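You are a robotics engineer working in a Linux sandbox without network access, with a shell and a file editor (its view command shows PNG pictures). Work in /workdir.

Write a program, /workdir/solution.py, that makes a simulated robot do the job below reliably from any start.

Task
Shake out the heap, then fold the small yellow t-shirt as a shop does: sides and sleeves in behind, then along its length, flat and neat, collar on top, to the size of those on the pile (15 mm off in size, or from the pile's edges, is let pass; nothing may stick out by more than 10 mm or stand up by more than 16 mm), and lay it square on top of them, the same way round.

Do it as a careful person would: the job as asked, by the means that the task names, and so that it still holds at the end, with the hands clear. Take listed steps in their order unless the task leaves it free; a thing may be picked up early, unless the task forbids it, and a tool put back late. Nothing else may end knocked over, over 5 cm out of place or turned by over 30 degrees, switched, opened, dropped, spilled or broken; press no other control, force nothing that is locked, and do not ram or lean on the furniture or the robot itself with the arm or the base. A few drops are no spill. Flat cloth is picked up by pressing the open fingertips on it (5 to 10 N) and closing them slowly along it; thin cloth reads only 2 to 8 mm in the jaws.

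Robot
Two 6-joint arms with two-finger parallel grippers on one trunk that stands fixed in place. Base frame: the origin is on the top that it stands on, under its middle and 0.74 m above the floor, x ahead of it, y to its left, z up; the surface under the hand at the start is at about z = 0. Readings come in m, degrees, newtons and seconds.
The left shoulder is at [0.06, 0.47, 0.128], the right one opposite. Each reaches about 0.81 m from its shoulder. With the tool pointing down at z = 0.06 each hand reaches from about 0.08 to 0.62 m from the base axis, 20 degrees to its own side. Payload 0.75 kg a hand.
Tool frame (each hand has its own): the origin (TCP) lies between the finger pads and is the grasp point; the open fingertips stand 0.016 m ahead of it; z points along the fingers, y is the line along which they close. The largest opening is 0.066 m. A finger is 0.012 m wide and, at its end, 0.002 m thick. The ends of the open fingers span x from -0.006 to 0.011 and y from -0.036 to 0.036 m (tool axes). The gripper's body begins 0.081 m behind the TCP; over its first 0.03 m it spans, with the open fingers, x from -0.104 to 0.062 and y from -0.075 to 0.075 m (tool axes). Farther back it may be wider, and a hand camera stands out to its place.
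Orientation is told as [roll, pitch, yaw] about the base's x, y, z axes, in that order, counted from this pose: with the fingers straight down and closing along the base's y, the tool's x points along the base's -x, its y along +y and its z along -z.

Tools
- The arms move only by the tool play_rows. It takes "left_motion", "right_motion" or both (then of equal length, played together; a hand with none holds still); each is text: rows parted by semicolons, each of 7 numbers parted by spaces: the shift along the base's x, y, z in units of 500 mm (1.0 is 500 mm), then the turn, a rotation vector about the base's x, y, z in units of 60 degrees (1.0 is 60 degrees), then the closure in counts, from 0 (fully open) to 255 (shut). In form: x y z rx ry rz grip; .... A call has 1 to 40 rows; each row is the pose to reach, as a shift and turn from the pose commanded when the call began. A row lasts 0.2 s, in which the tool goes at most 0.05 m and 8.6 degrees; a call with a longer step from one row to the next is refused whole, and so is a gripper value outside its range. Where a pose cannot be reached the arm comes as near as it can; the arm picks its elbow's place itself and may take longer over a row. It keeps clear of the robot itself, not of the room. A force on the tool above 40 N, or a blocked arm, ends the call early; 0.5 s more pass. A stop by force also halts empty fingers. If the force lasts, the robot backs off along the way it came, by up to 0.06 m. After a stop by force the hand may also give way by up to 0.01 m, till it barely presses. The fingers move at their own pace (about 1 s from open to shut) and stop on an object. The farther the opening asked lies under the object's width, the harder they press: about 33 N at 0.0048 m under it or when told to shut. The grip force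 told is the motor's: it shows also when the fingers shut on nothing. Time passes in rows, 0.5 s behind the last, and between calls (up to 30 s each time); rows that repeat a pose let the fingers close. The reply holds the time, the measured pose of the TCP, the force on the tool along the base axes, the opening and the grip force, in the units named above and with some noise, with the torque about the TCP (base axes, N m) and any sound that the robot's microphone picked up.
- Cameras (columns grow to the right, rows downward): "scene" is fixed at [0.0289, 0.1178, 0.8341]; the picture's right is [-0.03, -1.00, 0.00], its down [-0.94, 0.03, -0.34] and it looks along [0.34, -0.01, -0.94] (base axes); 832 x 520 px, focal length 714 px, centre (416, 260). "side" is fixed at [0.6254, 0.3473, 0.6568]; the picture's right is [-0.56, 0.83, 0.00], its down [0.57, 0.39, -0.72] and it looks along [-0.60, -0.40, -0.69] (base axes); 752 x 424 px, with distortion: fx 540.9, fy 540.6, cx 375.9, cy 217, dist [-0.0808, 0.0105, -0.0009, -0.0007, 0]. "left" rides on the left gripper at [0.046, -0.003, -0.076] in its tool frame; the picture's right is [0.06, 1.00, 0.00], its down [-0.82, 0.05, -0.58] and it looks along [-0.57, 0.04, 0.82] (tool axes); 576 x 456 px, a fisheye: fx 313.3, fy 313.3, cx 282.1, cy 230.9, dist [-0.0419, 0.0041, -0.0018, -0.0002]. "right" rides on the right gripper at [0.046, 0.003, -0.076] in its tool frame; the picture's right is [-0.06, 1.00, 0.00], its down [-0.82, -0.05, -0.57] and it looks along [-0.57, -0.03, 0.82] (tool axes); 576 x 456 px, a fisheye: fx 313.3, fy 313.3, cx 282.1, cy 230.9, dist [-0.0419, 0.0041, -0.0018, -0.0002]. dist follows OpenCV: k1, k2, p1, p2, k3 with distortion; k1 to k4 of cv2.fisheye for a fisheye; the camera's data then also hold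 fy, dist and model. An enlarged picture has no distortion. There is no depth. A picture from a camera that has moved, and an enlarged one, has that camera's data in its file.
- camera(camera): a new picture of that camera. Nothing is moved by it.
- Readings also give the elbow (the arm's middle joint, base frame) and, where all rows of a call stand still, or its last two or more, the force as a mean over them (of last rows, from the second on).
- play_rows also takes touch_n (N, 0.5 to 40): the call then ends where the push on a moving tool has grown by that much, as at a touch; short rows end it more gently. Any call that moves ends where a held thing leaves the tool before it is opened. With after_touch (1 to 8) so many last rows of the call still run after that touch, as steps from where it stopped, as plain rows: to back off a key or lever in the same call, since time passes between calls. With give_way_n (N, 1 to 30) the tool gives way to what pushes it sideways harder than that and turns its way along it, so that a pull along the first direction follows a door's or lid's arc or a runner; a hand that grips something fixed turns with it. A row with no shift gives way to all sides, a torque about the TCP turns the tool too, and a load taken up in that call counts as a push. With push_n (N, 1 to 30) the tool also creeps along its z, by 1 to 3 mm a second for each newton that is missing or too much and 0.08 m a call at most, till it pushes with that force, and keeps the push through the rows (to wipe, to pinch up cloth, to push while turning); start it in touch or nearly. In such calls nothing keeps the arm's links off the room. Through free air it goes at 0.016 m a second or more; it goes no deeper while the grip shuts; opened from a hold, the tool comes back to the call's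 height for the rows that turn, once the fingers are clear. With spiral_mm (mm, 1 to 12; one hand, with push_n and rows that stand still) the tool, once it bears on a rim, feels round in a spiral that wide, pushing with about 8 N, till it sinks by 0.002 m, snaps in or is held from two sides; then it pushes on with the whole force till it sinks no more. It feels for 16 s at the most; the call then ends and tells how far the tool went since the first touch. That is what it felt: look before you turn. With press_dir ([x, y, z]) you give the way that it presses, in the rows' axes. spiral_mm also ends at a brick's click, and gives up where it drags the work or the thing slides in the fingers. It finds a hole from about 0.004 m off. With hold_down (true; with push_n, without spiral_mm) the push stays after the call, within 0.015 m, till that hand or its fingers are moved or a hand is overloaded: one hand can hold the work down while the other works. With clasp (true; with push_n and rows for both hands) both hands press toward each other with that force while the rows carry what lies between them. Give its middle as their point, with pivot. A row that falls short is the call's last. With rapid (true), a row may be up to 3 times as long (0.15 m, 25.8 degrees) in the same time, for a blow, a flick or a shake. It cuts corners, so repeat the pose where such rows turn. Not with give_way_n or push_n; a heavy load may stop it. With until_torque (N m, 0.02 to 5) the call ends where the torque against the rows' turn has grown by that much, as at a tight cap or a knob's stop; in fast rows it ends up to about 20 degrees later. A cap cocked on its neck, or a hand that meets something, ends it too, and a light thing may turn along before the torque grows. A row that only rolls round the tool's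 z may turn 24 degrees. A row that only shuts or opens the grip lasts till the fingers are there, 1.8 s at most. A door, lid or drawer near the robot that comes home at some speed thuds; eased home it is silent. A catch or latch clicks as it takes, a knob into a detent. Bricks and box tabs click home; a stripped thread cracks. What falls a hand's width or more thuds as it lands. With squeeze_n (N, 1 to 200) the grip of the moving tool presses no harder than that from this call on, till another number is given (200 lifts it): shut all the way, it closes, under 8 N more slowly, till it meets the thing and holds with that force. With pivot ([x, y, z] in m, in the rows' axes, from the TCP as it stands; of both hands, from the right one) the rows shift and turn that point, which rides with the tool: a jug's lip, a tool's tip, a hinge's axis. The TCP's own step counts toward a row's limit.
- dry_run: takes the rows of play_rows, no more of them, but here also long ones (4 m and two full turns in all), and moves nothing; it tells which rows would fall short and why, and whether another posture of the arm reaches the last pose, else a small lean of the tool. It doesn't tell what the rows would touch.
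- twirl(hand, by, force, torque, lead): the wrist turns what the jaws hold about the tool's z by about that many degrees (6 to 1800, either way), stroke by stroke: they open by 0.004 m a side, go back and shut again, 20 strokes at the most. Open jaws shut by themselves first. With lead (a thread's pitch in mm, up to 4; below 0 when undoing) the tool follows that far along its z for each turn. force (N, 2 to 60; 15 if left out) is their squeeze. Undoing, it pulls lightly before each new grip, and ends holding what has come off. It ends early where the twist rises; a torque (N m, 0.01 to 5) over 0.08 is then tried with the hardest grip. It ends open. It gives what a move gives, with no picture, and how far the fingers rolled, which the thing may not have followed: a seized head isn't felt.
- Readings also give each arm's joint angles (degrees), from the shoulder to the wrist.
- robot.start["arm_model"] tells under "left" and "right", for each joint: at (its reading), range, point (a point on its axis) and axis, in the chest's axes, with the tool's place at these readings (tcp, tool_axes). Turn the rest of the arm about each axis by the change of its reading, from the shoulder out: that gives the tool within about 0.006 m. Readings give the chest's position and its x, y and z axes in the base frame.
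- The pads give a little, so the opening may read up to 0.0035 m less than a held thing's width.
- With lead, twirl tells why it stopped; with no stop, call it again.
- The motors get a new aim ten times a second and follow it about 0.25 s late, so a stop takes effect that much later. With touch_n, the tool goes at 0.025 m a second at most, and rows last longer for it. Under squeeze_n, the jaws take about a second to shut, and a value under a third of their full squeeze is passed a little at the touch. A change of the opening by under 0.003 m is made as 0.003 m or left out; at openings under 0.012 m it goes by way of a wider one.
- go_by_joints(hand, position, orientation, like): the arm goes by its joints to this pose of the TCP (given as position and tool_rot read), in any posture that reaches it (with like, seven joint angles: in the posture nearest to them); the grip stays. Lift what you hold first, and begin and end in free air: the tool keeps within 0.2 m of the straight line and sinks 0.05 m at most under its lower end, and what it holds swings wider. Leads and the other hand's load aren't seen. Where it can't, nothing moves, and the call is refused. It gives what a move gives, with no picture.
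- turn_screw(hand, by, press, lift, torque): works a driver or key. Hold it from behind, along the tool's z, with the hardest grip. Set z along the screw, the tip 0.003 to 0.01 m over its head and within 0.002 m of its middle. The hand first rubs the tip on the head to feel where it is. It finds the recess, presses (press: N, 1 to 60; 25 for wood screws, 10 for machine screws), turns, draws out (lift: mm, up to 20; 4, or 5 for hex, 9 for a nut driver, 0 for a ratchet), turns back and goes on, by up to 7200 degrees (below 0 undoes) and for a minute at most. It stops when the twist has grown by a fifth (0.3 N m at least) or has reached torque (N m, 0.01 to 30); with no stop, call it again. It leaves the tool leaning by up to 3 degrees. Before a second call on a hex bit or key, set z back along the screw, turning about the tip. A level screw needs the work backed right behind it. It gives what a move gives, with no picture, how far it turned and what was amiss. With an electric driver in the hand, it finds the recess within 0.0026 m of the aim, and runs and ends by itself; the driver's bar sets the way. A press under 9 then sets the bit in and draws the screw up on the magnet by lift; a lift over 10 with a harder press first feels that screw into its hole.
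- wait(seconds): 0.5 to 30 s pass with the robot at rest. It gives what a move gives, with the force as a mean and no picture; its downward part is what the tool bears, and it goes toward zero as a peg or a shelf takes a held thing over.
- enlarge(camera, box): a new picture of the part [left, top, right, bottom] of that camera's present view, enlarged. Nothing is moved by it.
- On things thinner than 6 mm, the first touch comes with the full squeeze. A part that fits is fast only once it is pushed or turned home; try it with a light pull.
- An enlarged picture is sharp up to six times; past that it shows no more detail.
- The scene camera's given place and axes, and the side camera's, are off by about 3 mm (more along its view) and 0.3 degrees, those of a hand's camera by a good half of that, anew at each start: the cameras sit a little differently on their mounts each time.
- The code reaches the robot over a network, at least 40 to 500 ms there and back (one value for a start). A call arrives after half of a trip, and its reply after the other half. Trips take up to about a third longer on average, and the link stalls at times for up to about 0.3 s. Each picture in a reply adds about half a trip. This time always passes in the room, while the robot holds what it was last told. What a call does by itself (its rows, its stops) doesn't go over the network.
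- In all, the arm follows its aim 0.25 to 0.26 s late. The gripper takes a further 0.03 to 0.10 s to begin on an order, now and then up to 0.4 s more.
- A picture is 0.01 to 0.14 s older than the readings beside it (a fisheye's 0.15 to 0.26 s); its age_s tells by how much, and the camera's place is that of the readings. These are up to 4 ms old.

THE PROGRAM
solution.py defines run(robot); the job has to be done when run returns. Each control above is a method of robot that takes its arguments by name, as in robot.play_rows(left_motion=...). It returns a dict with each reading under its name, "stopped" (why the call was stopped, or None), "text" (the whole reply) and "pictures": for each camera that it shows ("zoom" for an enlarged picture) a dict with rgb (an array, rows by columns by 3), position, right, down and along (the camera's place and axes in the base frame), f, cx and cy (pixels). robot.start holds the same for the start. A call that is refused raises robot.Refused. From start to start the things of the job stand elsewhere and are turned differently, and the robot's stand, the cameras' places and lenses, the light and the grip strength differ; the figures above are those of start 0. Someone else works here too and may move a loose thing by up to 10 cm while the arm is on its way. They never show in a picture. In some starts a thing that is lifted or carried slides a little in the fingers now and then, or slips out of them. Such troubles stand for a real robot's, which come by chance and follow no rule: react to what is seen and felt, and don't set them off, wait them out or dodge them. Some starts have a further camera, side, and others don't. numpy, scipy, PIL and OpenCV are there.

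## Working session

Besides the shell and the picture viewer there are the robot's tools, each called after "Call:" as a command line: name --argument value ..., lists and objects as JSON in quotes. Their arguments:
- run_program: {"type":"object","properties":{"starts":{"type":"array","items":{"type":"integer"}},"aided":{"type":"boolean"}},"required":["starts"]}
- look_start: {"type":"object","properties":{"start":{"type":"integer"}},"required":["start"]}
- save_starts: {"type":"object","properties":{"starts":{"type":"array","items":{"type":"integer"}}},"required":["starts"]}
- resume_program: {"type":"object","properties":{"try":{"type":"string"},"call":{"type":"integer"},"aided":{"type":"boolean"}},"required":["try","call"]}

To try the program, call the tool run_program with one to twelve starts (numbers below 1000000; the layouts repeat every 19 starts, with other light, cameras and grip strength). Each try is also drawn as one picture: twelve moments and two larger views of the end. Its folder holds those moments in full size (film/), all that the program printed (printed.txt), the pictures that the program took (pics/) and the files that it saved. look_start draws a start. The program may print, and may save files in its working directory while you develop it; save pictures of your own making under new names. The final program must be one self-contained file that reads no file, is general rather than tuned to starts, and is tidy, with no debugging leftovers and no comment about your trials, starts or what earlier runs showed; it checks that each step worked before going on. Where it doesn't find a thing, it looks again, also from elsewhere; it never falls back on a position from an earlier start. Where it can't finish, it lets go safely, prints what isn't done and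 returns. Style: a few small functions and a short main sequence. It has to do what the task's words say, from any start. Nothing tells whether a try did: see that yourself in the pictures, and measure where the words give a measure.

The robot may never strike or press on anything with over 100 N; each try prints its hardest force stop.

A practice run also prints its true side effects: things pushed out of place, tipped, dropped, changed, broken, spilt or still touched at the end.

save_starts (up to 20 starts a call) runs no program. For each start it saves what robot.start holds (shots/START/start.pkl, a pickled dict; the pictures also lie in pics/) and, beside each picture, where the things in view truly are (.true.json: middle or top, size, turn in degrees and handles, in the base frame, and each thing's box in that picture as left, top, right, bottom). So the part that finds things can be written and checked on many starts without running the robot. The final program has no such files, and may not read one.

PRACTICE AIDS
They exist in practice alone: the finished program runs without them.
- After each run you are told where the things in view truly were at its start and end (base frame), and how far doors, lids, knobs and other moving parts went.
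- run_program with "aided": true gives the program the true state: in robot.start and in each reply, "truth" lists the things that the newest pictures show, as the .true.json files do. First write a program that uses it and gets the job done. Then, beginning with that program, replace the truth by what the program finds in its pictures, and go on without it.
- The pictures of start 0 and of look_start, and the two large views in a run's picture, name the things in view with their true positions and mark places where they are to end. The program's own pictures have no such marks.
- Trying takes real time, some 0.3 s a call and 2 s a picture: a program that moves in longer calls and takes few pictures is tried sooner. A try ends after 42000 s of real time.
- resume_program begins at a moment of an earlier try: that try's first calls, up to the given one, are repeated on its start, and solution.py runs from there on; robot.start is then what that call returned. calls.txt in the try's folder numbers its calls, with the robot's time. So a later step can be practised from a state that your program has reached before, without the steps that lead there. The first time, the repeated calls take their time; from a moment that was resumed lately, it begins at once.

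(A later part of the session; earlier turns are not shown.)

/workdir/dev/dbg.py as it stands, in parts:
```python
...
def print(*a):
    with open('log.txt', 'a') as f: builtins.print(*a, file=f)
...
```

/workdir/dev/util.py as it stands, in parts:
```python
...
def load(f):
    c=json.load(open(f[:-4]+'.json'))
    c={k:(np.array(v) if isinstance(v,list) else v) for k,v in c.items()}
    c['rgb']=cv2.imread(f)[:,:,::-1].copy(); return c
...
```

```bash
cd /workdir && cat dev/dbg.py dev/e6.py dev/e4.py; cat dev/fake.py dev/tops.py dev/mont.py dev/util.py; ls runs
```

```text
# ================================================================ DEBUG
import builtins, os, time, traceback
T0 = time.time()
try: START = int(os.getcwd().split('start')[-1].split('_')[0])
except ValueError: START = int(os.environ.get('START', 0))
def print(*a):
    with open('log.txt', 'a') as f: builtins.print(*a, file=f)
TRUTH = {}
class Spy:
    def __init__(s, robot):
        s.r, s.start, s.Refused, s.arms, s.n, s.shots = robot, robot.start, robot.Refused, None, 0, 0
        s.note(s.start)
        if 'arm_model' not in s.start or 'left_position' not in s.start:
            s.start = dict(robot.wait(seconds=0.5), arm_model={h: {'point': [0, [0.06, 0.47 * SIDE[h], 0]]} for h in HANDS})
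    def note(s, r):
        for t in r.get('truth') or []:
            if 'yellow t-shirt' in t['name']: TRUTH['shirt'] = t
            if 'folded green' in t['name']: TRUTH['pile'] = t
    def __getattr__(s, name):
        def call(**k):
            r = getattr(s.r, name)(**k); s.n += 1; s.note(r)
            if name in ('play_rows', 'go_by_joints'):
                tag = '/'.join(f.name for f in traceback.extract_stack()[-5:-1] if f.name not in ('play', 'move', 'run', 'main'))
                hs = [h for h in HANDS if h + '_motion' in k or k.get('hand') == h]
                extra = [l for l in r['text'].split('\n') if not l.startswith(('left_', 'right_', 'chest', 'time_s')) and 'joints allow' not in l]
                print(f"#{s.n} {r['time_s']:.1f}s/{time.time()-T0:.0f} {tag}", *[f"| {h[0]} {np.round(s.arms.spot[h][:3] * 1000).astype(int).tolist()} e{np.round(1000 * (r[h + '_position'] - s.arms.pose[h][0])).astype(int).tolist()} F{np.round(r[h + '_ft_force']).astype(int).tolist()} w{r[h + '_grip_width'] * 1000:.1f}".replace(', ', ',') for h in hs], *extra)
            return r
        return call
    def save(s, top, marks=(), text=''):
        im = top[:, :, ::-1].copy(); t = TRUTH.get('shirt')
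        if t:
            print('   truth', t['own_corners'], 'neck', t['neck'], 'open', t['lies_open'], 'top', t['top_z'])
            for p, col in zip(t['own_corners'] + [t['neck']], [(0, 0, 255), (255, 0, 255), (255, 0, 0), (255, 255, 0), (0, 255, 0)]):
                cv2.circle(im, tuple(int(v) for v in to_map(p[:2])), 7, col, 2)
        for p in marks: cv2.circle(im, tuple(int(v) for v in to_map(p[:2])), 2, (255, 255, 255), -1)
        im = im[20:620, 230:].copy(); cv2.putText(im, text, (5, 590), 0, 1.0, (0, 0, 255), 2)
        print(f'   top{s.shots:02d} (call {s.n})', text)
        cv2.imwrite(f'top{s.shots:02d}.jpg', im); s.shots += 1
def true_face_up(frame):
    c = np.array(TRUTH['shirt']['own_corners'])[:, :2]
    return within(frame, c[3])[1] > within(frame, c[2])[1]

def look(arms, fit=True):
    top = plan_view(arms.robot.camera(camera='scene')['pictures']['scene'], 0.004)
    P = Patch(yellow(top, ON_MAT))
    if not fit:
        arms.robot.save(top)
        return P
    frame, match = fit_shirt(P)
    arms.robot.save(top, placed(frame, SHIRT), ' '.join(f'{min(9, int(v * 10))}' for v in match.values()) + f' A{P.area:.3f}')
    return P, frame, match

def snap(arms, *cams):
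    for c in cams:
        try:
            if c == 'side':
                p = np.mean([arms.spot[h][:3] for h in HANDS if arms.gap[h] == 0] or [[*TRUTH['shirt']['centre'][:2], 0.1]], 0) * [1, 1, 0.5]
                if 'side' not in TRUTH: TRUTH['side'] = arms.robot.camera(camera=c)['pictures'][c]
                uv = np.clip(project(TRUTH['side'], p), [150, 94], [602, 330])
                arms.robot.enlarge(camera=c, box=[int(v) for v in (*(uv - [150, 94]), *(uv + [150, 94]))])
            else:
                arms.robot.camera(camera=c)
        except arms.robot.Refused: pass

class Line:
    """Both hands side by side, facing across the line between them."""
    def __init__(self, left, right, inward=0):
        self.middle, self.span, self.inward = (left + right) / 2, dist(left, right), inward
        self.facing = near_angle(heading(left - right) - 90, 0)

    def at(self, ahead, z, tilt=0, stretch=0.006):
        way = toward(self.facing)
        out = {h: toward(self.facing + 90 * SIDE[h]) for h in HANDS}
        return {h: spot(self.middle + ahead * way + (self.span + stretch) / 2 * out[h], z, self.facing - 90 * SIDE[h],
                        tilt * way - self.inward * out[h]) for h in HANDS}

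    def moved(self, middle, facing):
        return Line(*placed(np.array([*middle, facing]), [(0, self.span / 2), (0, -self.span / 2)]), self.inward)

def move_pairs(arms, pairs, **options):
    arms.move({h: [p[h] for p in pairs] for h in HANDS}, **options)

FLAT = np.array([0.475, 0.2, 46])

def lift_hem(arms, P):
    held = Line(*(P.outline[np.argmax(P.outline @ [-1, s])] + [0.024, -s * 0.018] for s in (1, -1)))
    pinch(arms, held.at(0, 0, stretch=0), gap=0.034)
    end = held.moved(placed(FLAT, (-0.361, 0)), FLAT[2])
    half = held.moved((0.35, 0.07), 15)
    move_pairs(arms, [half.at(0, 0.19), half.at(0.12, 0.315), end.at(0.3, 0.315)], step=0.04)
    snap(arms, 'side')
    move_pairs(arms, [end.at(0.19, 0.21), end.at(0.05, 0.055), end.at(0, 0.006)], step=[0.04, 0.04, 0.025])
    arms.play({h: [(arms.spot[h], 0.05)] for h in HANDS})
    park(arms)

def fold_under(arms, held, end, way, depth, gap, z=0.008):
    pinch(arms, held.at(0, 0, stretch=0), gap=gap)
    move_pairs(arms, [held.at(-way * 0.4 * depth, 0.5 * depth), held.at(-way * 0.8 * depth, depth), end.at(-way * depth, depth + 0.01), end.at(-way * depth, depth + 0.01)], step=0.03)
    snap(arms, 'side')
    move_pairs(arms, [end.at(-way * 0.8 * depth, 0.8 * depth), end.at(-way * 0.06, z + 0.04, -way * 10), end.at(-way * 0.015, z, -way * 15)], step=0.02)
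    snap(arms, 'side')
    arms.play({h: [(arms.spot[h], 0.022)] for h in HANDS})
    move_pairs(arms, [end.at(way * 0.02, z + 0.008, -way * 15)], step=0.015)
    park(arms)

def fold_side(arms, P, frame, s, u):
    q = within(frame, GRID[P.field < 0])
    q = q[abs(q[:, 1] - u) < 0.003, 0]
    line = Line(*placed(frame, [(q.max() - 0.025, u), (q.min() + 0.022, u)]))
    fold_under(arms, line, line, -s, 0.155, 0.034)

def edge_frame(P, frame, s):
    q = within(frame, P.outline)
    q = q[(abs(q[:, 0] + 0.21) < 0.15) & (s * q[:, 1] > 0.03)]
    k = np.polyfit(q[:, 0], q[:, 1], 1)
    return np.array([*placed(frame, (0, k[1] - s * 0.09)), frame[2] + np.degrees(np.arctan(k[0]))])

def box(P, angle):
    c, size, a = cv2.minAreaRect((P.outline * 1000).astype('f4'))
    frame = np.array([c[0] / 1000, c[1] / 1000, near_angle(a, angle, 90)])
    size = np.ptp(within(frame, P.outline), axis=0)
    print('   box', np.round(frame, 3), np.round(size, 3))
    return frame, size

def fold_length(arms, P, angle, to):
    frame, size = box(P, angle)
    a = size[0] / 2 - 0.2
    held = Line(*placed(frame, [(a, 0.07), (a, -0.07)]), 27)
    fold_under(arms, held, held.moved(np.array([0.35, 0.05]) - 0.1 * toward(to), to), -1, 0.185, 0.044, 0.014)

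def tow(arms, P, angle, pile, height=0.085):
    h, lead = 'left', 0.1
    frame, size = box(P, angle)
    grab = np.array([0.0, size[1] / 2 - 0.024])
    pinch(arms, {h: spot(placed(frame, grab), 0, frame[2])}, gap=0.044)
    grab[1] -= 0.0
    ends = [placed(f, grab - [0, lead]) for f in (frame, pile)]
    from scipy.interpolate import CubicHermiteSpline
    curve = CubicHermiteSpline([0, 1], ends, [dist(*ends) * toward(f[2] + 90) for f in (frame, pile)])
    ts = np.linspace(0, 1, 13)[1:]
    way = [spot(curve(t) + lead * unit(curve(t, 1)), np.interp(t, [0, 0.3, 0.7, 1], [0.01, height, height, 0.05]), heading(curve(t, 1)) - 90) for t in ts]
    for part in (way[:5], way[5:8], way[8:]):
        arms.move({h: part}, step=0.02)
        snap(arms, 'side')
    arms.move({h: [arms.spot[h]]}, gap=0.05)
    arms.move({h: [raised(arms.spot[h], 0.15), spot(placed(pile, (-0.08, 0)), 0.24, pile[2])]})
    snap(arms, 'left')
    arms.jump(h, spot((0.1, 0.22), 0.2, -60))
    snap(arms, 'side', 'scene')
    print('   END', TRUTH['shirt'])

def run(robot):
    robot = Spy(robot)
    arms = robot.arms = Arms(robot)
    for h in HANDS:
        arms.jump(h, PARK[h])
    try:
        lift_hem(arms, look(arms, False))
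        P, frame, _ = look(arms)
        fold_side(arms, P, frame, 1, 0.088)
        P = look(arms, False)
        frame = edge_frame(P, frame, 1)
        fold_side(arms, P, frame, -1, -0.086)
        t = TRUTH['pile']
        pile = np.array([*t['centre'][:2], t['yaw'] + 90])
        fold_length(arms, look(arms, False), frame[2], 0)
        tow(arms, look(arms, False), 0, pile)
    except Mishap as e:
        print('   MISHAP', e)

K = START % 19
HOLD = [(-0.05, 0.13), (-0.068, 0.17), (-0.09, 0.205)][K % 3]
FOLD = K // 3 % 3
MID_Y, COLLAR_X = 0.055, 0.585

def look(arms, fit=True):
    top = plan_view(arms.robot.camera(camera='scene')['pictures']['scene'], 0.004)
    P = Patch(yellow(top, ON_MAT))
    if not fit:
        arms.robot.save(top)
        return P
    frame, match = fit_shirt(P)
    arms.robot.save(top, placed(frame, SHIRT), ' '.join(f'{min(9, int(v * 10))}' for v in match.values()) + f' A{P.area:.3f}')
    return P, frame, match

def let_go(arms, hands, gap=0.03):
    arms.move({h: [arms.spot[h]] for h in hands}, gap=gap)
    park(arms, hands)

def trail(arms, P, xy):
    h = 'left'
    inward = GRID[(dist(GRID, xy) < 0.04) & (P.field < 0)].mean(0) - xy
    pinch(arms, {h: spot(xy, 0, near_angle(heading(inward) + 90, arms.azimuth(h, xy), 180))}, gap=0.04)
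    high, dip = spot((0.27, 0.03), 0.58, -60), spot((0.27, 0.03), 0.48, -60)
    arms.move({h: [spot((xy + P.middle) / 2, 0.25, -60), high]})
    arms.move({h: [dip, high, dip, high, high]}, step=0.14, rapid=True)
    arms.move({h: [spot((0.18, -0.06), 0.5, -60), spot((0.18, -0.06), 0.49, -60), spot((0.32, 0.013), 0.39, -60), spot((0.47, 0.09), 0.22, -60), spot((0.6, 0.16), 0.025, -60)]})
    let_go(arms, [h], 0.045)

def pair(middle, z, span, angle, tilt=0):
    """Both hands on a line; angle: the way the line faces."""
    return {h: spot(middle + SIDE[h] * span / 2 * toward(angle + 90), z, angle - 90 * SIDE[h], tilt * toward(angle - 90 * SIDE[h])) for h in HANDS}

def move_pairs(arms, pairs, **options):
    arms.move({h: [p[h] for p in pairs] for h in HANDS}, **options)

def spread(arms, left, right, span, end, angle=0):
    middle, apart, facing = (left + right) / 2, dist(left, right), near_angle(heading(left - right) - 90, 0)
    pinch(arms, pair(middle, 0, apart, facing), gap=0.04)
    at = lambda x, z: pair(np.array([x, MID_Y]), z, span, 0)
    move_pairs(arms, [pair((middle + [0.33, MID_Y]) / 2, 0.2, min(apart, span), facing / 2), at(0.3, 0.44)])
    move_pairs(arms, [at(0.37, 0.38), at(0.3, 0.46), at(0.37, 0.38), at(0.3, 0.44), at(0.3, 0.44)], step=0.14, rapid=True)
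    if not all(map(arms.holds, HANDS)): raise Mishap('slipped')
    move_pairs(arms, [at(0.15, 0.41), at(0.15, 0.38), at(0.15, 0.36)], step=0.035)
    start = np.array([0.15, MID_Y])
    move_pairs(arms, [pair(start + t * (end - start), z, span, angle * t) for t, z in ((0.4, 0.25), (0.85, 0.06), (1, 0.012))], step=[0.04, 0.04, 0.03])
    let_go(arms, HANDS, 0.04)

def unfold(arms):
    last = None
    for attempt in range(9):
        P, frame, match = look(arms)
        top = np.mean([match[k, s] for k in ('collar', 'shoulder') for s in (1, -1)])
        try:
            if top > 0.92 and P.area > 0.05 or top > 0.75 and P.area > 0.085:
                neck = project(arms.robot.start['pictures']['scene'], [*placed(frame, (-0.03, 0)), 0])
                arms.robot.enlarge(camera='scene', box=[int(v) for v in np.clip([*(neck - [96, 60]), *(neck + [96, 60])], 0, [832, 520] * 2)])
                up = true_face_up(frame)
                print('   face up', up, 'frame', np.round(frame, 3))
                if last == 'shoulders' and not up and np.mean(list(match.values())) > 0.7 and P.area > 0.105 and abs(frame[2]) < 20:
                    return P, frame
                hold = HOLD if min(match['sleeve', 1], match['sleeve', -1]) > 0.3 else (-0.05, 0.13)
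                edge = [P.nearest(placed(frame, np.multiply(hold, [1, s]))) for s in ((-1, 1) if up else (1, -1))]
                left, right = edge - 0.012 * toward(frame[2])
                facing = near_angle(heading(left - right) - 90, 0)
                if abs(facing) < 100 and max(arms.radius('left', left), arms.radius('right', right)) < 0.72:
                    last = 'shoulders'
                    spread(arms, left, right, dist(left, right), np.array([COLLAR_X + hold[0] - 0.012, MID_Y]))
                else:
                    last = 'swap'
                    spread(arms, right, left, dist(left, right), np.array([0.37, -0.03]), -88)
                continue
            if last == 'trail':
                far = P.tip(P.outline @ toward(28))
                tail = P.tip(dist(P.outline, far))
                print('   rope', round(dist(far, tail), 3))
                if dist(far, tail) > 0.355:
                    last = 'ends'
                    spread(arms, far, tail, min(dist(far, tail) + 0.015, 0.43), np.array([0.55, 0.07]))
                    continue
            elif last == 'ends':
                tail = P.tip(-P.outline[:, 0])
            else:
                tail = P.tip(dist(P.outline, P.middle), 0.01)
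            last = 'trail'
            trail(arms, P, tail)
        except Mishap as e:
            print('   MISHAP', e)
            last = None
            let_go(arms, HANDS, 0.05)
        finally:
            if arms.spot['left'][2] > 0.15:
                for h in HANDS: arms.jump(h, PARK[h])
    return None, None

def arc(a, b, height, end_z, tilt):
    way = []
    for t in np.linspace(0, 1, 9)[1:]:
        s = (t + (1 - np.cos(np.pi * t)) / 2) / 2
        way.append(spot(a[:2] + s * (b - a[:2]), 0.003 + (end_z - 0.003) * t + height * np.sin(np.pi * t), a[3], a[4:] + t * (tilt - a[4:])))
    return way

def fold_side(arms, P, frame, s):
    own, other = HANDS[::s]
    inward = -s * toward(frame[2] + 90)
    corner = P.outline[np.argmax(within(frame, P.outline) @ [-1, s])]
    edges = {own: P.nearest(placed(frame, (-0.13, s * 0.216))), other: P.nearest(corner + 0.03 * toward(frame[2]) - 0.01 * inward)}
    spots, slide, held = {}, {}, {}
    for h, e in edges.items():
        az = arms.azimuth(h, e)
        if FOLD == 2:
            held[h] = e + 0.012 * inward
            spots[h], slide[h] = spot(held[h], 0, near_angle(frame[2] + 90, az, 180), 30 * inward * (h == own)), (0, 0)
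        else:
            held[h] = e + 0.02 * inward
            spots[h], slide[h] = spot(held[h] - 0.018 * inward, 0, frame[2]), 0.018 * inward
    pinch(arms, spots, gap=0.036, slide=slide)
    ways = {}
    for h in spots:
        r = s * within(frame, held[h])[1] - 0.088
        ways[h] = arc(arms.spot[h], held[h] + 2 * r * inward, 0.012 + 0.6 * r, 0.014, -40 * inward * (h == other) * (FOLD > 0))
    arms.move({h: w[:4] for h, w in ways.items()}, step=0.03)
    arms.robot.camera(camera='scene')
    arms.move({h: w[4:] for h, w in ways.items()}, step=0.03)
    arms.move({h: [arms.spot[h] + spot(0.01 * inward * (FOLD < 2), 0, 0)] * 3 for h in HANDS}, gap=0.025)
    arms.move({h: [arms.spot[h] + spot(0.02 * inward, 0.02, 0), arms.spot[h] + spot(0.02 * inward, 0.1, 0), PARK[h]] for h in HANDS})

def extent(P, angle):
    q = within(np.array([0, 0, angle]), GRID[P.field < 0])
    return q.min(0), q.max(0)

def fold_length(arms, P, frame):
    pts = within(frame, GRID[P.field < 0])
    top, low = pts[abs(pts[:, 0] + 0.06) < 0.02, 1], pts[pts[:, 0] < pts[:, 0].min() + 0.05]
    hem = np.percentile(low[:, 0], 15) - 0.005
    half = np.ptp(top) / 2 - 0.02
    a = placed(frame, (-0.032, top.mean()))
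    b = placed(frame, (hem + 0.022, low[:, 1].mean()))
    print('   length fold', np.round([*a, *b, half, hem], 3))
    start, end = pair(a, 0, 2 * half, frame[2], 28), pair(b, 0, 2 * half, frame[2], 28)
    pinch(arms, start, gap=0.04)
    ways = {h: arc(arms.spot[h], end[h][:2], 0.125, 0.022, end[h][4:] + 25 * toward(frame[2])) for h in HANDS}
    arms.move({h: w[:5] for h, w in ways.items()}, step=0.03)
    arms.robot.camera(camera='scene')
    arms.move({h: w[5:] for h, w in ways.items()}, step=0.03)
    arms.move({h: [arms.spot[h]] for h in HANDS}, gap=0.025)
    back = -0.03 * toward(frame[2])
    arms.move({h: [arms.spot[h] + spot(back, 0.01, 0), arms.spot[h] + spot(back, 0.1, 0), PARK[h]] for h in HANDS})

def carry(arms, P, frame):
    h = 'left'
    if 'pile' not in TRUTH: arms.robot.camera(camera='left')
    t = TRUTH['pile']
    pile = np.array([*t['centre'][:2], t['yaw'] + 90])
    pts = within(frame, GRID[P.field < 0])
    print('   packet', np.round(np.ptp(pts, axis=0), 3))
    edge = P.nearest(placed(frame, (pts[:, 0].max() + 0.01, pts[:, 1].mean())))
    sign = 1 if pile[2] > 0 else -1
    inset = [0.0, 0.012][K % 2]
    pinch(arms, {h: spot(edge - inset * toward(frame[2]), 0, frame[2] + 90 * sign)}, gap=0.05)
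    w = arms.spot[h]
    arms.move({h: [w + spot(-0.03 * toward(frame[2]), 0.1, 0), w + spot(-0.12 * toward(frame[2]), 0.3, 0)]}, step=0.03)
    arms.robot.camera(camera='right')
    yaw = pile[2] - 90 * sign
    at = lambda a, z: spot(placed(pile, (a, 0)), 0.041 + z, yaw)
    arms.move({h: [at(0.11, 0.25), at(0.11, 0.21)]}, step=0.03)
    arms.robot.camera(camera='scene')
    arms.move({h: [at(0.07, 0.18), at(-0.01, 0.125), at(-0.065, 0.06), at(-0.095 + inset, 0.008)]}, step=0.02)
    arms.move({h: [arms.spot[h]]}, gap=0.045)
    arms.move({h: [raised(arms.spot[h], 0.2), spot(placed(pile, (-0.12, 0)), 0.22, pile[2])]})
    arms.robot.camera(camera='left')
    arms.jump(h, spot((0.12, 0.24), 0.23, -60))
    arms.robot.camera(camera='scene')
    print('   END', TRUTH)

def run(robot):
    robot = Spy(robot)
    arms = robot.arms = Arms(robot)
    for h in HANDS:
        arms.jump(h, PARK[h])
    P, frame = unfold(arms)
    if P is None: return
    try:
        for s in (1, -1):
            fold_side(arms, P, frame, s)
            P = look(arms, False)
        fold_length(arms, P, frame)
        carry(arms, look(arms, False), frame)
    except Mishap as e:
        print('   MISHAP', e)
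"""Kinematic stand-in: checks row limits; prints lean, roll and hand gaps."""
import sys,pickle,os,builtins
sys.path.insert(0,'/workdir')
import numpy as np
from scipy.spatial.transform import Rotation as Rot
import solution as S
class Fake:
    class Refused(Exception): pass
    def __init__(s,i):
        s.start=pickle.load(open(f'/workdir/shots/{i}/start.pkl','rb')); s.st={k:v for k,v in s.start.items() if k!='pictures'}; s.st['text']=''
    def get(s,h): return np.array(s.st[h+'_position']),Rot.from_euler('xyz',s.st[h+'_tool_rot'],degrees=True)
    def put(s,h,p,r): s.st[h+'_position']=list(p); s.st[h+'_tool_rot']=list(r.as_euler('xyz',degrees=True))
    def go_by_joints(s,hand,position,orientation,**k):
        s.put(hand,position,Rot.from_euler('xyz',orientation,degrees=True)); return dict(s.st)
    def wait(s,seconds): return dict(s.st)
    def play_rows(s,rapid=False,**k):
        notes={}
        for h in S.HANDS:
            if h+'_motion' not in k: continue
            p0,r0=pp,pr=s.get(h); rows=k[h+'_motion'].split(';'); assert len(rows)<=40
            sh=np.array([.06,.47*S.SIDE[h],.128])
            for row in rows:
                v=np.array(row.split(),float); p=p0+v[:3]*.5; r=Rot.from_rotvec(v[3:6]*60,degrees=True)*r0
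                m=3 if rapid else 1
                assert np.linalg.norm(p-pp)<=.05*m and np.degrees((r*pr.inv()).magnitude())<=8.6*m and 0<=v[6]<=255
                body=p+r.apply([[x,y,.081] for x in(.104,-.062) for y in(-.075,.075)])
                if body[:,2].min()<0.0: notes[h+' body z']=round(body[:,2].min(),3)
                if np.linalg.norm(p-sh)>.76: notes[h+' far']=round(np.linalg.norm(p-sh),3)
                z=r.apply([0,0,-1]); yaw=(S.tilted(S.unit(z[:2])*np.degrees(np.arccos(min(1,-z[2])))).inv()*r).as_rotvec(degrees=True)[2]
                rel=S.near_angle(yaw-S.heading(p-sh),0)
                if abs(rel)>135: notes[h+' roll']=round(rel)
                pp,pr=p,r
            s.put(h,p,r); s.st[h+'_grip_width']=max(.003,.066*(1-v[6]/255))
        s.st['time_s']+=.2*len(rows)+.7
        return dict(s.st,text=str(notes) if notes else '')
    def enlarge(s,camera,box): return {'pictures':{'zoom':s.start['pictures'][camera]}}
    def camera(s,camera): return {'pictures':{camera:s.start['pictures'][camera]}}
def setup(i=6):
    os.makedirs('/tmp/fk',exist_ok=True); os.chdir('/tmp/fk'); open('log.txt','w')
    r=S.Spy(Fake(i)); A=r.arms=S.Arms(r)
    for h in S.HANDS: A.jump(h,S.PARK[h])
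    return A
def poly(pts):
    import cv2
    m=np.zeros(S.GRID.shape[:2],'u1'); cv2.fillPoly(m,[S.to_map(pts).astype('i4')],1); return S.Patch(m>0)
def flat(frame):
    h=np.vstack(list(S.HALF.values())); return poly(S.placed(frame,np.vstack([h,h[::-1]*[1,-1]])))
def rect(frame,a0,a1,w=.09): return poly(S.placed(frame,[(a0,w),(a1,w),(a1,-w),(a0,-w)]))
import sys,glob,cv2,numpy as np
from mont import mont
# usage: RUN W [glob] [starts,comma]   one row per start
run=sys.argv[1]; w=int(sys.argv[2]); pat=sys.argv[3] if len(sys.argv)>3 else 'top*.jpg'
num=lambda d:int(d.split('start')[1].split('_')[0])
ds=sorted(glob.glob(f'runs/{run}_start*'),key=num)
if len(sys.argv)>4: ds=[d for d in ds if str(num(d)) in sys.argv[4].split(',')]
fs=[f for f in (sorted(glob.glob(d+'/'+pat)) for d in ds) if f]
n=max(map(len,fs))
im=cv2.imread(fs[0][0]); h=int(w*im.shape[0]/im.shape[1])
blank=np.zeros((h,w,3),'u1')
mont([f[i] if i<len(f) else blank for f in fs for i in range(n)],'/workdir/dev/m.png',n,w,h)
import sys,cv2,numpy as np
def mont(files,out,cols=2,w=832,h=None):
    ims=[]
    for f in files:
        im=cv2.imread(f) if isinstance(f,str) else f
        hh=h or int(w*520/832)
        s=min(w/im.shape[1],hh/im.shape[0])
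        im=cv2.resize(im,(int(im.shape[1]*s),int(im.shape[0]*s)),interpolation=cv2.INTER_AREA if s<1 else cv2.INTER_CUBIC)
        c=np.zeros((hh,w,3),np.uint8); c[:im.shape[0],:im.shape[1]]=im
        if isinstance(f,str): cv2.putText(c,f.replace('runs/','').replace('/pics','').replace('.png','').replace('.jpg','').replace('start','s'),(3,13),0,0.45,(0,255,0),1)
        ims.append(c)
    while len(ims)%cols: ims.append(ims[0]*0)
    cv2.imwrite(out,np.vstack([np.hstack(ims[i:i+cols]) for i in range(0,len(ims),cols)]))
if __name__=='__main__':
    wh=sys.argv[2].split('x')
    mont(sys.argv[3:],'/workdir/dev/m.png',int(sys.argv[1]),int(wh[0]),int(wh[1]) if len(wh)>1 else None)
import json,cv2,glob,numpy as np
def load(f):
    c=json.load(open(f[:-4]+'.json'))
    c={k:(np.array(v) if isinstance(v,list) else v) for k,v in c.items()}
    c['rgb']=cv2.imread(f)[:,:,::-1].copy(); return c
def pics(run,s,cam): return sorted(glob.glob(f'/workdir/runs/{run}_start{s}/pics/*_{cam}.png'))
002_start6
003_start6
005_start1
005_start3
005_start6
005_start8
006_start0
006_start1
006_start13
006_start16
006_start3
006_start6
006_start8
006_start9
007_start0
007_start1
007_start11
007_start13
007_start16
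007_start2
007_start3
007_start5
007_start6
007_start7
007_start8
007_start9
008_start0
008_start1
008_start11
008_start13
008_start16
008_start2
008_start3
008_start4
008_start5
008_start6
008_start7
008_start8
009_start0
010_start2
011_start2
```

```bash
cd /workdir && cat runs/011_start2/calls.txt | cut -c1-110 | tail -70; ls runs/011_start2 runs/011_start2/pics; cat runs/011_start2/log.txt | cut -c1-200
```

```text
19 59.4 s play_rows
20 60.8 s play_rows
21 64.4 s play_rows
22 65.2 s go_by_joints
23 66.0 s go_by_joints
24 66.1 s camera
25 67.2 s go_by_joints
26 68.0 s go_by_joints
27 68.1 s camera
28 71.2 s play_rows
29 77.2 s play_rows
30 81.2 s play_rows
31 81.3 s camera
32 81.4 s enlarge
33 85.6 s play_rows
34 87.0 s play_rows
35 90.4 s play_rows
36 91.2 s go_by_joints
37 92.0 s go_by_joints
38 92.1 s camera
39 96.6 s play_rows
40 102.6 s play_rows
41 105.4 s play_rows
42 105.4 s enlarge
43 108.7 s play_rows
44 108.8 s enlarge
45 110.2 s play_rows
46 111.4 s play_rows
47 115.2 s play_rows
48 116.0 s go_by_joints
49 116.8 s go_by_joints
50 116.9 s camera
51 121.8 s play_rows
52 127.8 s play_rows
53 130.6 s play_rows
54 130.7 s enlarge
55 133.9 s play_rows
56 134.0 s enlarge
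57 135.2 s play_rows
58 136.4 s play_rows
59 141.2 s play_rows
60 142.0 s go_by_joints
61 142.8 s go_by_joints
62 142.9 s camera
63 146.9 s play_rows
64 152.9 s play_rows
65 156.9 s play_rows
66 157.0 s enlarge
67 160.5 s play_rows
68 160.6 s enlarge
69 161.6 s play_rows
70 162.7 s play_rows
71 165.5 s play_rows
72 166.3 s go_by_joints
73 167.1 s go_by_joints
74 167.2 s camera
75 170.2 s play_rows
76 172.1 s play_rows
77 175.3 s play_rows
78 175.3 s enlarge
79 177.2 s play_rows
80 177.2 s enlarge
81 179.6 s play_rows
82 179.7 s enlarge
83 181.1 s play_rows
84 183.1 s play_rows
85 183.2 s camera
86 185.6 s go_by_joints
87 185.6 s enlarge
88 185.8 s camera
runs/011_start2:
calls.txt
film
film.png
log.txt
pics
printed.txt
solution.py
top00.jpg
top01.jpg
top02.jpg
top03.jpg
top04.jpg

runs/011_start2/pics:
036_scene.json
036_scene.png
039_scene.json
039_scene.png
044_side.json
044_side.png
045_zoom.json
045_zoom.png
053_scene.json
053_scene.png
058_zoom.json
058_zoom.png
061_zoom.json
061_zoom.png
068_scene.json
068_scene.png
073_zoom.json
073_zoom.png
075_zoom.json
075_zoom.png
083_scene.json
083_scene.png
088_zoom.json
088_zoom.png
090_zoom.json
090_zoom.png
097_scene.json
097_scene.png
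101_zoom.json
101_zoom.png
104_zoom.json
104_zoom.png
106_zoom.json
106_zoom.png
109_left.json
109_left.png
111_zoom.json
111_zoom.png
112_scene.json
112_scene.png
#1 67.2s/1 _run_code/<module>/jump | l [200,360,200] e[-3,4,-5] F[-1,3,-3] w40.2
#2 68.0s/1 _run_code/<module>/jump | r [200,-300,200] e[-2,-1,-7] F[-1,-1,-3] w40.2
   truth [[0.264, 0.187, 0.002], [0.27, -0.087, 0.013], [0.54, -0.159, 0.015], [0.544, 0.267, 0.013]] neck [0.446, 0.055, 0.009] open 0.73 top 0.025
   top00 (call 3) 
#4 71.2s/5 lift_hem/pinch | l [291,186,3] e[-2,0,2] F[1,0,3] w34.3 | r [295,-62,3] e[0,-2,-3] F[0,0,3] w34.3
#5 77.2s/55 lift_hem/pinch | l [291,186,3] e[-2,-1,0] F[-1,0,9] w5.1 | r [295,-62,3] e[2,0,-5] F[1,0,8] w2.0
#6 81.2s/88 lift_hem/move_pairs | l [341,244,315] e[4,-1,-10] F[7,-6,5] w2.0 | r [524,68,315] e[-1,2,-16] F[-1,-1,2] w2.0
#9 85.6s/132 lift_hem/move_pairs | l [133,29,6] e[2,3,-2] F[0,8,8] w2.0 | r [316,-148,6] e[2,1,-6] F[4,6,6] w2.0
#10 87.0s/142 <module>/lift_hem | l [133,29,6] e[-4,0,-2] F[-1,-1,9] w49.5 | r [316,-148,6] e[0,0,-6] F[1,2,7] w49.9
#11 90.4s/149 lift_hem/park | l [200,360,200] e[2,-2,-2] F[3,-2,2] w49.9 | r [200,-300,200] e[1,3,-8] F[2,3,1] w50.3
#12 91.2s/150 lift_hem/park/jump | l [200,360,200] e[1,-1,-2] F[2,-4,1] w49.9
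#13 92.0s/150 lift_hem/park/jump | r [200,-300,200] e[-1,-1,-7] F[-1,0,-4] w50.3
   truth [[0.109, 0.024, 0.002], [0.307, -0.176, 0.011], [0.521, -0.02, 0.001], [0.277, 0.209, 0.001]] neck [0.462, 0.179, 0.002] open 0.9 top 0.035
   top01 (call 14) 9 9 1 9 5 9 9 1 9 8 A0.111
#15 96.6s/156 fold_under/pinch | l [375,221,3] e[-1,1,0] F[1,0,4] w33.9 | r [166,7,3] e[0,-2,-3] F[0,2,3] w34.3
#16 102.6s/210 fold_side/fold_under/pinch | l [375,221,3] e[0,0,-1] F[0,1,9] w5.9 | r [166,7,3] e[3,-2,-6] F[-1,-4,8] w6.2
#17 105.4s/235 fold_under/move_pairs | l [488,115,165] e[-3,2,-11] F[-7,6,-2] w3.1 | r [275,-103,165] e[0,0,-21] F[3,6,-1] w3.1
#19 108.7s/258 fold_under/move_pairs | l [387,213,8] e[-1,-3,-5] F[6,-6,5] w3.5 | r [174,-5,8] e[5,-4,-7] F[0,-9,7] w3.1
#21 110.2s/271 fold_side/fold_under | l [387,213,8] e[-2,-1,-6] F[4,-4,3] w21.5 | r [174,-5,8] e[5,-3,-6] F[0,-1,11] w21.1
#22 111.4s/278 fold_under/move_pairs | l [362,237,16] e[-4,1,-11] F[4,-5,-2] w22.2 | r [149,19,16] e[1,-5,-13] F[-1,-10,0] w21.8
#23 115.2s/284 fold_under/park | l [200,360,200] e[0,-1,-3] F[3,-2,1] w22.2 | r [200,-300,200] e[2,0,-10] F[2,4,2] w21.8
#24 116.0s/284 fold_side/fold_under/park/jump | l [200,360,200] e[-1,0,-3] F[0,0,-2] w22.2
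#25 116.8s/285 fold_side/fold_under/park/jump | r [200,-300,200] e[0,-2,-7] F[0,0,-4] w21.8
   truth [[0.146, -0.043, 0.002], [0.289, -0.168, 0.012], [0.515, -0.016, 0.004], [0.404, 0.113, 0.004]] neck [0.449, 0.195, 0.002] open 0.76 top 0.033
   top02 (call 26) 
#27 121.8s/293 fold_under/pinch | l [492,120,3] e[0,1,-1] F[5,-4,11] w33.5 | r [263,-109,3] e[1,-2,-2] F[1,1,3] w33.9
#28 127.8s/346 fold_side/fold_under/pinch | l [492,120,3] e[-1,1,-1] F[-4,3,8] w5.1 | r [263,-109,3] e[2,-2,-4] F[1,-1,8] w4.3
#29 130.6s/370 fold_under/move_pairs | l [385,231,165] e[1,-4,-13] F[7,-6,0] w4.7 | r [152,-2,165] e[1,-3,-11] F[0,-9,-3] w4.3
#31 133.9s/398 fold_under/move_pairs | l [484,132,8] e[-2,4,-4] F[-10,9,5] w5.1 | r [251,-101,8] e[-2,0,-5] F[1,1,3] w4.3
#33 135.2s/412 fold_side/fold_under | l [484,132,8] e[0,3,-5] F[-5,4,4] w22.2 | r [251,-101,8] e[-2,0,-6] F[0,1,2] w22.2
#34 136.4s/424 fold_under/move_pairs | l [508,108,16] e[-2,4,-13] F[5,-4,6] w22.2 | r [275,-126,16] e[-3,-1,-15] F[4,6,-3] w22.2
#35 141.2s/433 fold_under/park | l [200,360,200] e[1,0,-3] F[4,-2,2] w22.2 | r [200,-300,200] e[-1,1,-7] F[4,3,2] w22.2
#36 142.0s/434 fold_side/fold_under/park/jump | l [200,360,200] e[0,0,-3] F[0,-1,-1] w22.2
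#37 142.8s/434 fold_side/fold_under/park/jump | r [200,-300,200] e[-2,-1,-6] F[-2,0,-4] w22.2
   truth [[0.156, -0.035, 0.002], [0.213, -0.087, 0.001], [0.402, 0.126, 0.013], [0.386, 0.121, 0.008]] neck [0.467, 0.185, 0.002] open 0.54 top 0.029
   top03 (call 38) 
   box [ 0.33   0.073 41.787] [0.393 0.178]
#39 146.9s/443 fold_under/pinch | l [281,122,3] e[2,-2,2] F[0,1,10] w44.1 | r [374,18,3] e[1,-3,-6] F[2,1,2] w44.1
#40 152.9s/519 fold_length/fold_under/pinch | l [281,122,3] e[3,-2,1] F[-2,2,9] w4.3 | r [374,18,3] e[0,2,-9] F[-4,-6,8] w6.2
#41 156.9s/568 fold_under/move_pairs | l [435,123,195] e[1,1,-11] F[-7,5,-2] w3.9 | r [435,-23,195] e[-4,6,-32] F[12,10,3] w3.9
#43 160.5s/615 fold_under/move_pairs | l [265,123,14] e[0,-1,-5] F[3,-3,2] w3.9 | r [265,-23,14] e[6,3,-7] F[5,5,8] w3.9
#45 161.6s/630 fold_length/fold_under | l [265,123,14] e[-1,0,-6] F[2,-3,1] w21.8 | r [265,-23,14] e[2,2,-9] F[2,2,6] w21.5
#46 162.7s/641 fold_under/move_pairs | l [230,123,22] e[1,1,-9] F[4,-5,-4] w21.8 | r [230,-23,22] e[7,-1,-17] F[4,5,-1] w21.5
#47 165.5s/646 fold_under/park | l [200,360,200] e[-2,0,-6] F[1,1,-4] w21.8 | r [200,-300,200] e[-2,7,-13] F[3,4,2] w21.8
#48 166.3s/646 fold_length/fold_under/park/jump | l [200,360,200] e[-2,1,-6] F[0,-1,-4] w21.8
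#49 167.1s/647 fold_length/fold_under/park/jump | r [200,-300,200] e[-1,-1,-7] F[-1,1,-4] w21.8
   truth [[0.421, 0.134, 0.006], [0.38, 0.01, 0.001], [0.415, -0.003, 0.001], [0.374, 0.051, 0.014]] neck [0.438, 0.054, 0.002] open 0.32 top 0.036
   top04 (call 50) 
   box [0.355 0.042 5.356] [0.203 0.249]
#51 170.2s/657 tow/pinch | l [345,142,3] e[1,-1,3] F[0,0,12] w43.7
#52 172.1s/684 tow/pinch | l [345,142,3] e[-1,-3,3] F[0,-1,9] w3.5
#53 175.3s/730 tow | l [348,314,85] e[-2,-1,-6] F[6,-4,0] w3.5
#55 177.2s/753 tow | l [361,416,85] e[-3,-1,-4] F[6,-1,0] w3.5
#57 179.6s/798 tow | l [396,549,50] e[-6,-3,-2] F[-6,-2,0] w3.5
#59 181.1s/828 tow | l [396,549,50] e[-5,-2,-2] F[-3,-1,0] w49.9
#60 183.1s/847 tow | l [295,469,240] e[0,0,-3] F[1,0,-2] w49.9
#62 185.6s/850 <module>/tow/jump | l [100,220,200] e[0,1,-1] F[1,-1,4] w49.9
   END {'name': 'small yellow t-shirt', 'centre': [0.358, 0.424, 0.034], 'corners': [[0.265, 0.41, 0.029], [0.349, 0.286, 0.016], [0.479, 0.492, 0.048], [0.451, 0.562, 0.047]], 'top_z': 0.082, 'own_co
```

View /workdir/start0/pics/000_scene.png

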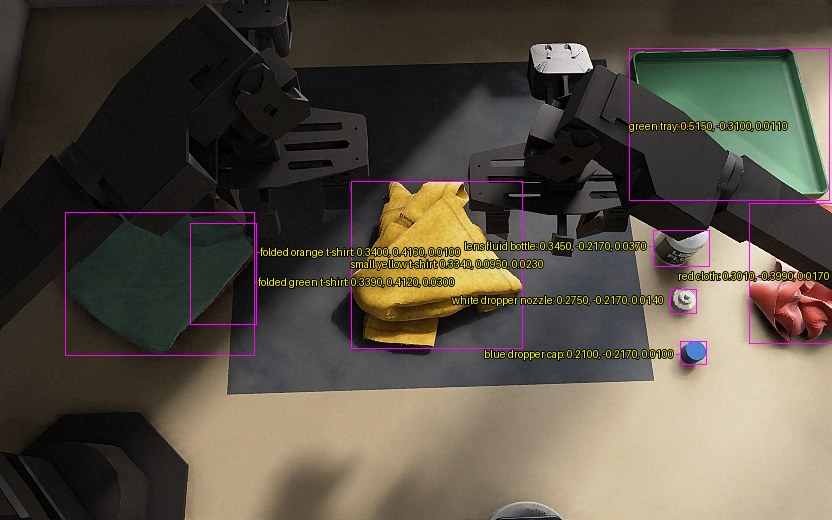

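```bash
cd /workdir && python3 dev/mont.py 3 600x380 runs/011_start2/top03.jpg runs/011_start2/pics/088_zoom.png runs/011_start2/pics/090_zoom.png runs/011_start2/top04.jpg runs/011_start2/pics/101_zoom.png runs/011_start2/pics/104_zoom.png; tail -1 runs/011_start2/log.txt; cat runs/011_start2/printed.txt | head -30
```

```text
   END {'name': 'small yellow t-shirt', 'centre': [0.358, 0.424, 0.034], 'corners': [[0.265, 0.41, 0.029], [0.349, 0.286, 0.016], [0.479, 0.492, 0.048], [0.451, 0.562, 0.047]], 'top_z': 0.082, 'own_corners': [[0.439, 0.406, 0.016], [0.359, 0.339, 0.001], [0.367, 0.31, 0.001], [0.41, 0.449, 0.044]], 'lies_open': 0.32, 'neck': [0.457, 0.444, 0.042]}
```

View /workdir/dev/m.png

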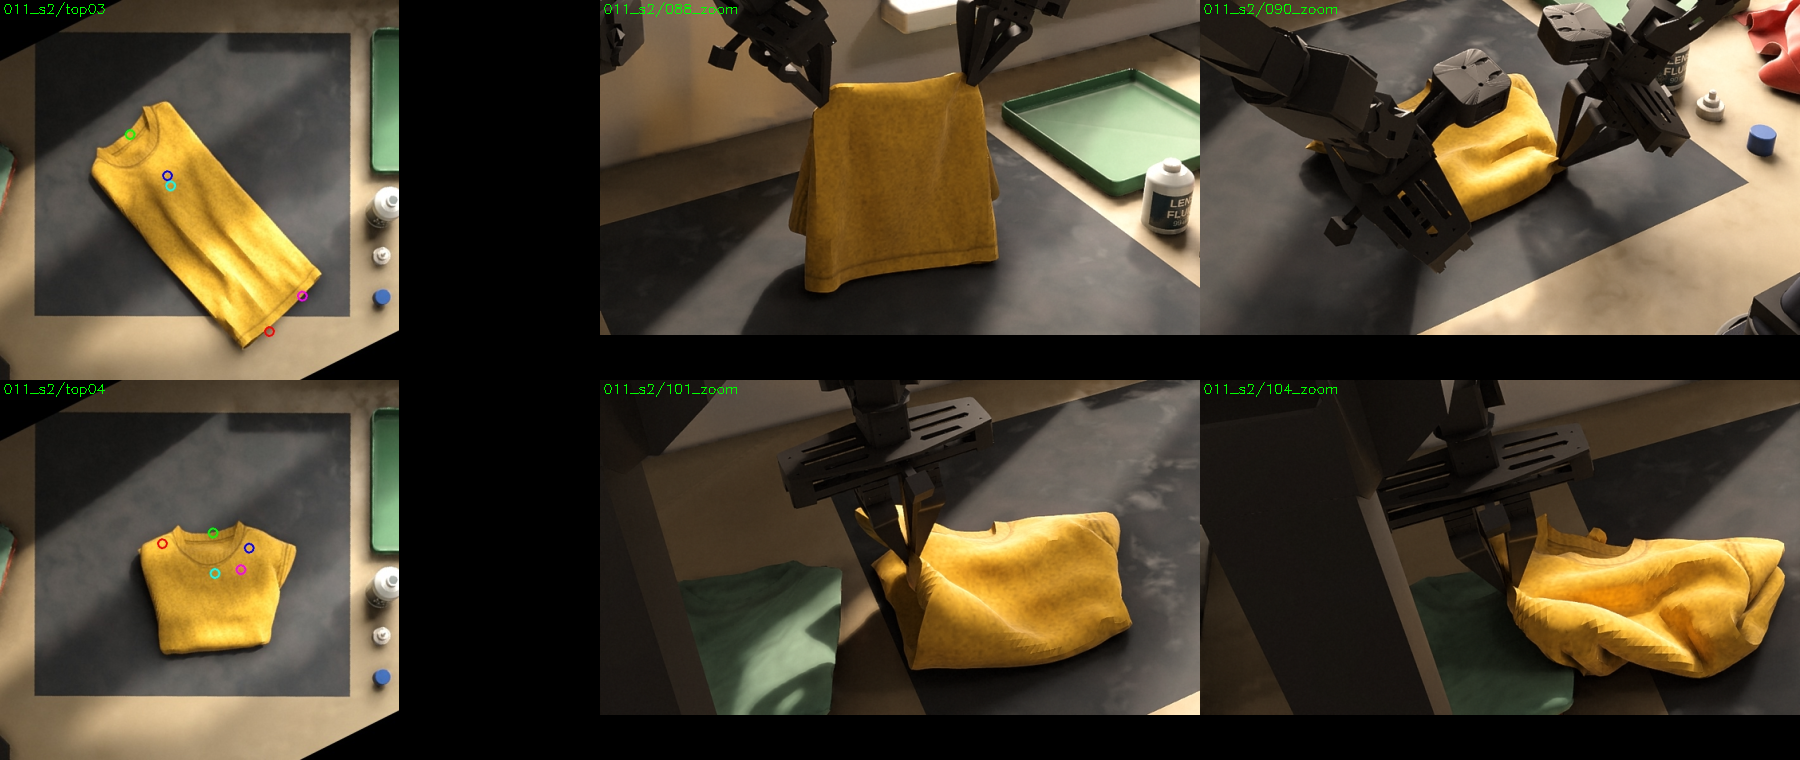

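```bash
cd /workdir
python3 - <<'E'
import json,glob
for i in list(range(19))+[19,20,21,100,1003,77009]:
    fs=glob.glob(f'/workdir/shots/{i}/**/*.true.json',recursive=True)
    got={}
    for f in fs:
        d=json.load(open(f))
        d=d if isinstance(d,list) else d.get('things',d)
        for t in d: got[t['name']]=t
    g=got.get('folded green t-shirt'); o=got.get('folded orange t-shirt')
    print(i,i%19,g and (g['centre'],round(g['yaw']+90)),o and (o['centre'],round(o['yaw']+90)), [ (k[:10],v.get('centre')[:2]) for k,v in got.items() if 'shirt' not in k and v.get('centre') and v['centre'][1]>-0.25][:4])
print(g,o)
E
```

```text
0 0 ([0.339, 0.412, 0.03], -35) ([0.34, 0.416, 0.01], -38) [('lens fluid', [0.345, -0.217]), ('white drop', [0.275, -0.217]), ('blue dropp', [0.21, -0.217])]
1 1 ([0.355, 0.475, 0.03], -24) ([0.358, 0.477, 0.01], -26) [('lens fluid', [0.345, -0.217]), ('white drop', [0.275, -0.217]), ('blue dropp', [0.21, -0.217])]
2 2 ([0.373, 0.451, 0.03], -13) ([0.377, 0.454, 0.01], -15) [('lens fluid', [0.345, -0.217]), ('white drop', [0.275, -0.217]), ('blue dropp', [0.21, -0.217])]
3 3 ([0.324, 0.409, 0.03], -15) ([0.328, 0.412, 0.01], -18) [('lens fluid', [0.345, -0.217]), ('white drop', [0.275, -0.217]), ('blue dropp', [0.21, -0.217])]
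4 4 ([0.398, 0.424, 0.03], 26) ([0.399, 0.433, 0.01], 23) [('lens fluid', [0.345, -0.217]), ('white drop', [0.275, -0.217]), ('blue dropp', [0.21, -0.217])]
5 5 ([0.328, 0.386, 0.03], 25) ([0.33, 0.396, 0.01], 22) [('lens fluid', [0.345, -0.217]), ('white drop', [0.275, -0.217]), ('blue dropp', [0.21, -0.217])]
6 6 ([0.3, 0.453, 0.03], -12) ([0.305, 0.457, 0.01], -15) [('lens fluid', [0.345, -0.217]), ('white drop', [0.275, -0.217]), ('blue dropp', [0.21, -0.217])]
7 7 ([0.416, 0.385, 0.03], -14) ([0.42, 0.389, 0.01], -16) [('lens fluid', [0.345, -0.217]), ('white drop', [0.275, -0.217]), ('blue dropp', [0.21, -0.217])]
8 8 ([0.417, 0.479, 0.03], 1) ([0.423, 0.485, 0.01], -2) [('lens fluid', [0.345, -0.217]), ('white drop', [0.275, -0.217]), ('blue dropp', [0.21, -0.217])]
9 9 ([0.323, 0.438, 0.03], 11) ([0.327, 0.448, 0.01], 9) [('lens fluid', [0.345, -0.217]), ('white drop', [0.275, -0.217]), ('blue dropp', [0.21, -0.217])]
10 10 ([0.396, 0.43, 0.03], 30) ([0.397, 0.437, 0.01], 28) [('lens fluid', [0.345, -0.217]), ('white drop', [0.275, -0.217]), ('blue dropp', [0.21, -0.217])]
11 11 ([0.332, 0.452, 0.03], -11) ([0.336, 0.455, 0.01], -14) [('lens fluid', [0.345, -0.217]), ('white drop', [0.275, -0.217]), ('blue dropp', [0.21, -0.217])]
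12 12 ([0.322, 0.454, 0.03], -5) ([0.327, 0.458, 0.01], -7) [('lens fluid', [0.345, -0.217]), ('white drop', [0.275, -0.217]), ('blue dropp', [0.21, -0.217])]
13 13 ([0.416, 0.441, 0.03], -32) ([0.417, 0.446, 0.01], -34) [('lens fluid', [0.345, -0.217]), ('white drop', [0.275, -0.217]), ('blue dropp', [0.21, -0.217])]
14 14 ([0.318, 0.465, 0.03], -12) ([0.322, 0.469, 0.01], -15) [('lens fluid', [0.345, -0.217]), ('white drop', [0.275, -0.217]), ('blue dropp', [0.21, -0.217])]
15 15 ([0.385, 0.462, 0.03], -15) ([0.389, 0.466, 0.01], -17) [('lens fluid', [0.345, -0.217]), ('white drop', [0.275, -0.217]), ('blue dropp', [0.21, -0.217])]
16 16 ([0.434, 0.466, 0.03], -24) ([0.437, 0.467, 0.01], -27) [('lens fluid', [0.345, -0.217]), ('white drop', [0.275, -0.217]), ('blue dropp', [0.21, -0.217])]
17 17 ([0.347, 0.374, 0.03], 23) ([0.349, 0.385, 0.01], 20) [('lens fluid', [0.345, -0.217]), ('white drop', [0.275, -0.217]), ('blue dropp', [0.21, -0.217])]
18 18 ([0.339, 0.39, 0.03], -15) ([0.343, 0.393, 0.01], -17) [('lens fluid', [0.345, -0.217]), ('white drop', [0.275, -0.217]), ('blue dropp', [0.21, -0.217])]
19 0 ([0.339, 0.412, 0.03], -35) ([0.34, 0.416, 0.01], -38) [('lens fluid', [0.345, -0.217]), ('white drop', [0.275, -0.217]), ('blue dropp', [0.21, -0.217])]
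20 1 ([0.355, 0.475, 0.03], -24) ([0.358, 0.477, 0.01], -26) [('lens fluid', [0.345, -0.217]), ('white drop', [0.275, -0.217]), ('blue dropp', [0.21, -0.217])]
21 2 ([0.373, 0.451, 0.03], -13) ([0.377, 0.454, 0.01], -15) [('lens fluid', [0.345, -0.217]), ('white drop', [0.275, -0.217]), ('blue dropp', [0.21, -0.217])]
100 5 ([0.328, 0.386, 0.03], 25) ([0.33, 0.396, 0.01], 22) [('lens fluid', [0.345, -0.217]), ('white drop', [0.275, -0.217]), ('blue dropp', [0.21, -0.217])]
1003 15 ([0.385, 0.462, 0.03], -15) ([0.389, 0.466, 0.01], -17) [('lens fluid', [0.345, -0.217]), ('white drop', [0.275, -0.217]), ('blue dropp', [0.21, -0.217])]
77009 2 ([0.373, 0.451, 0.03], -13) ([0.377, 0.454, 0.01], -15) [('lens fluid', [0.345, -0.217]), ('white drop', [0.275, -0.217]), ('blue dropp', [0.21, -0.217])]
{'name': 'folded green t-shirt', 'centre': [0.373, 0.451, 0.03], 'size': [0.18, 0.199, 0.02], 'yaw': -103.0, 'tilt': 0, 'foot_top_z': [0.02, 0.041], 'box': [315, 68, 471, 214]} {'name': 'folded orange t-shirt', 'centre': [0.377, 0.454, 0.01], 'size': [0.18, 0.199, 0.02], 'yaw': -105.0, 'tilt': 0, 'foot_top_z': [-0.002, 0.022]}
```

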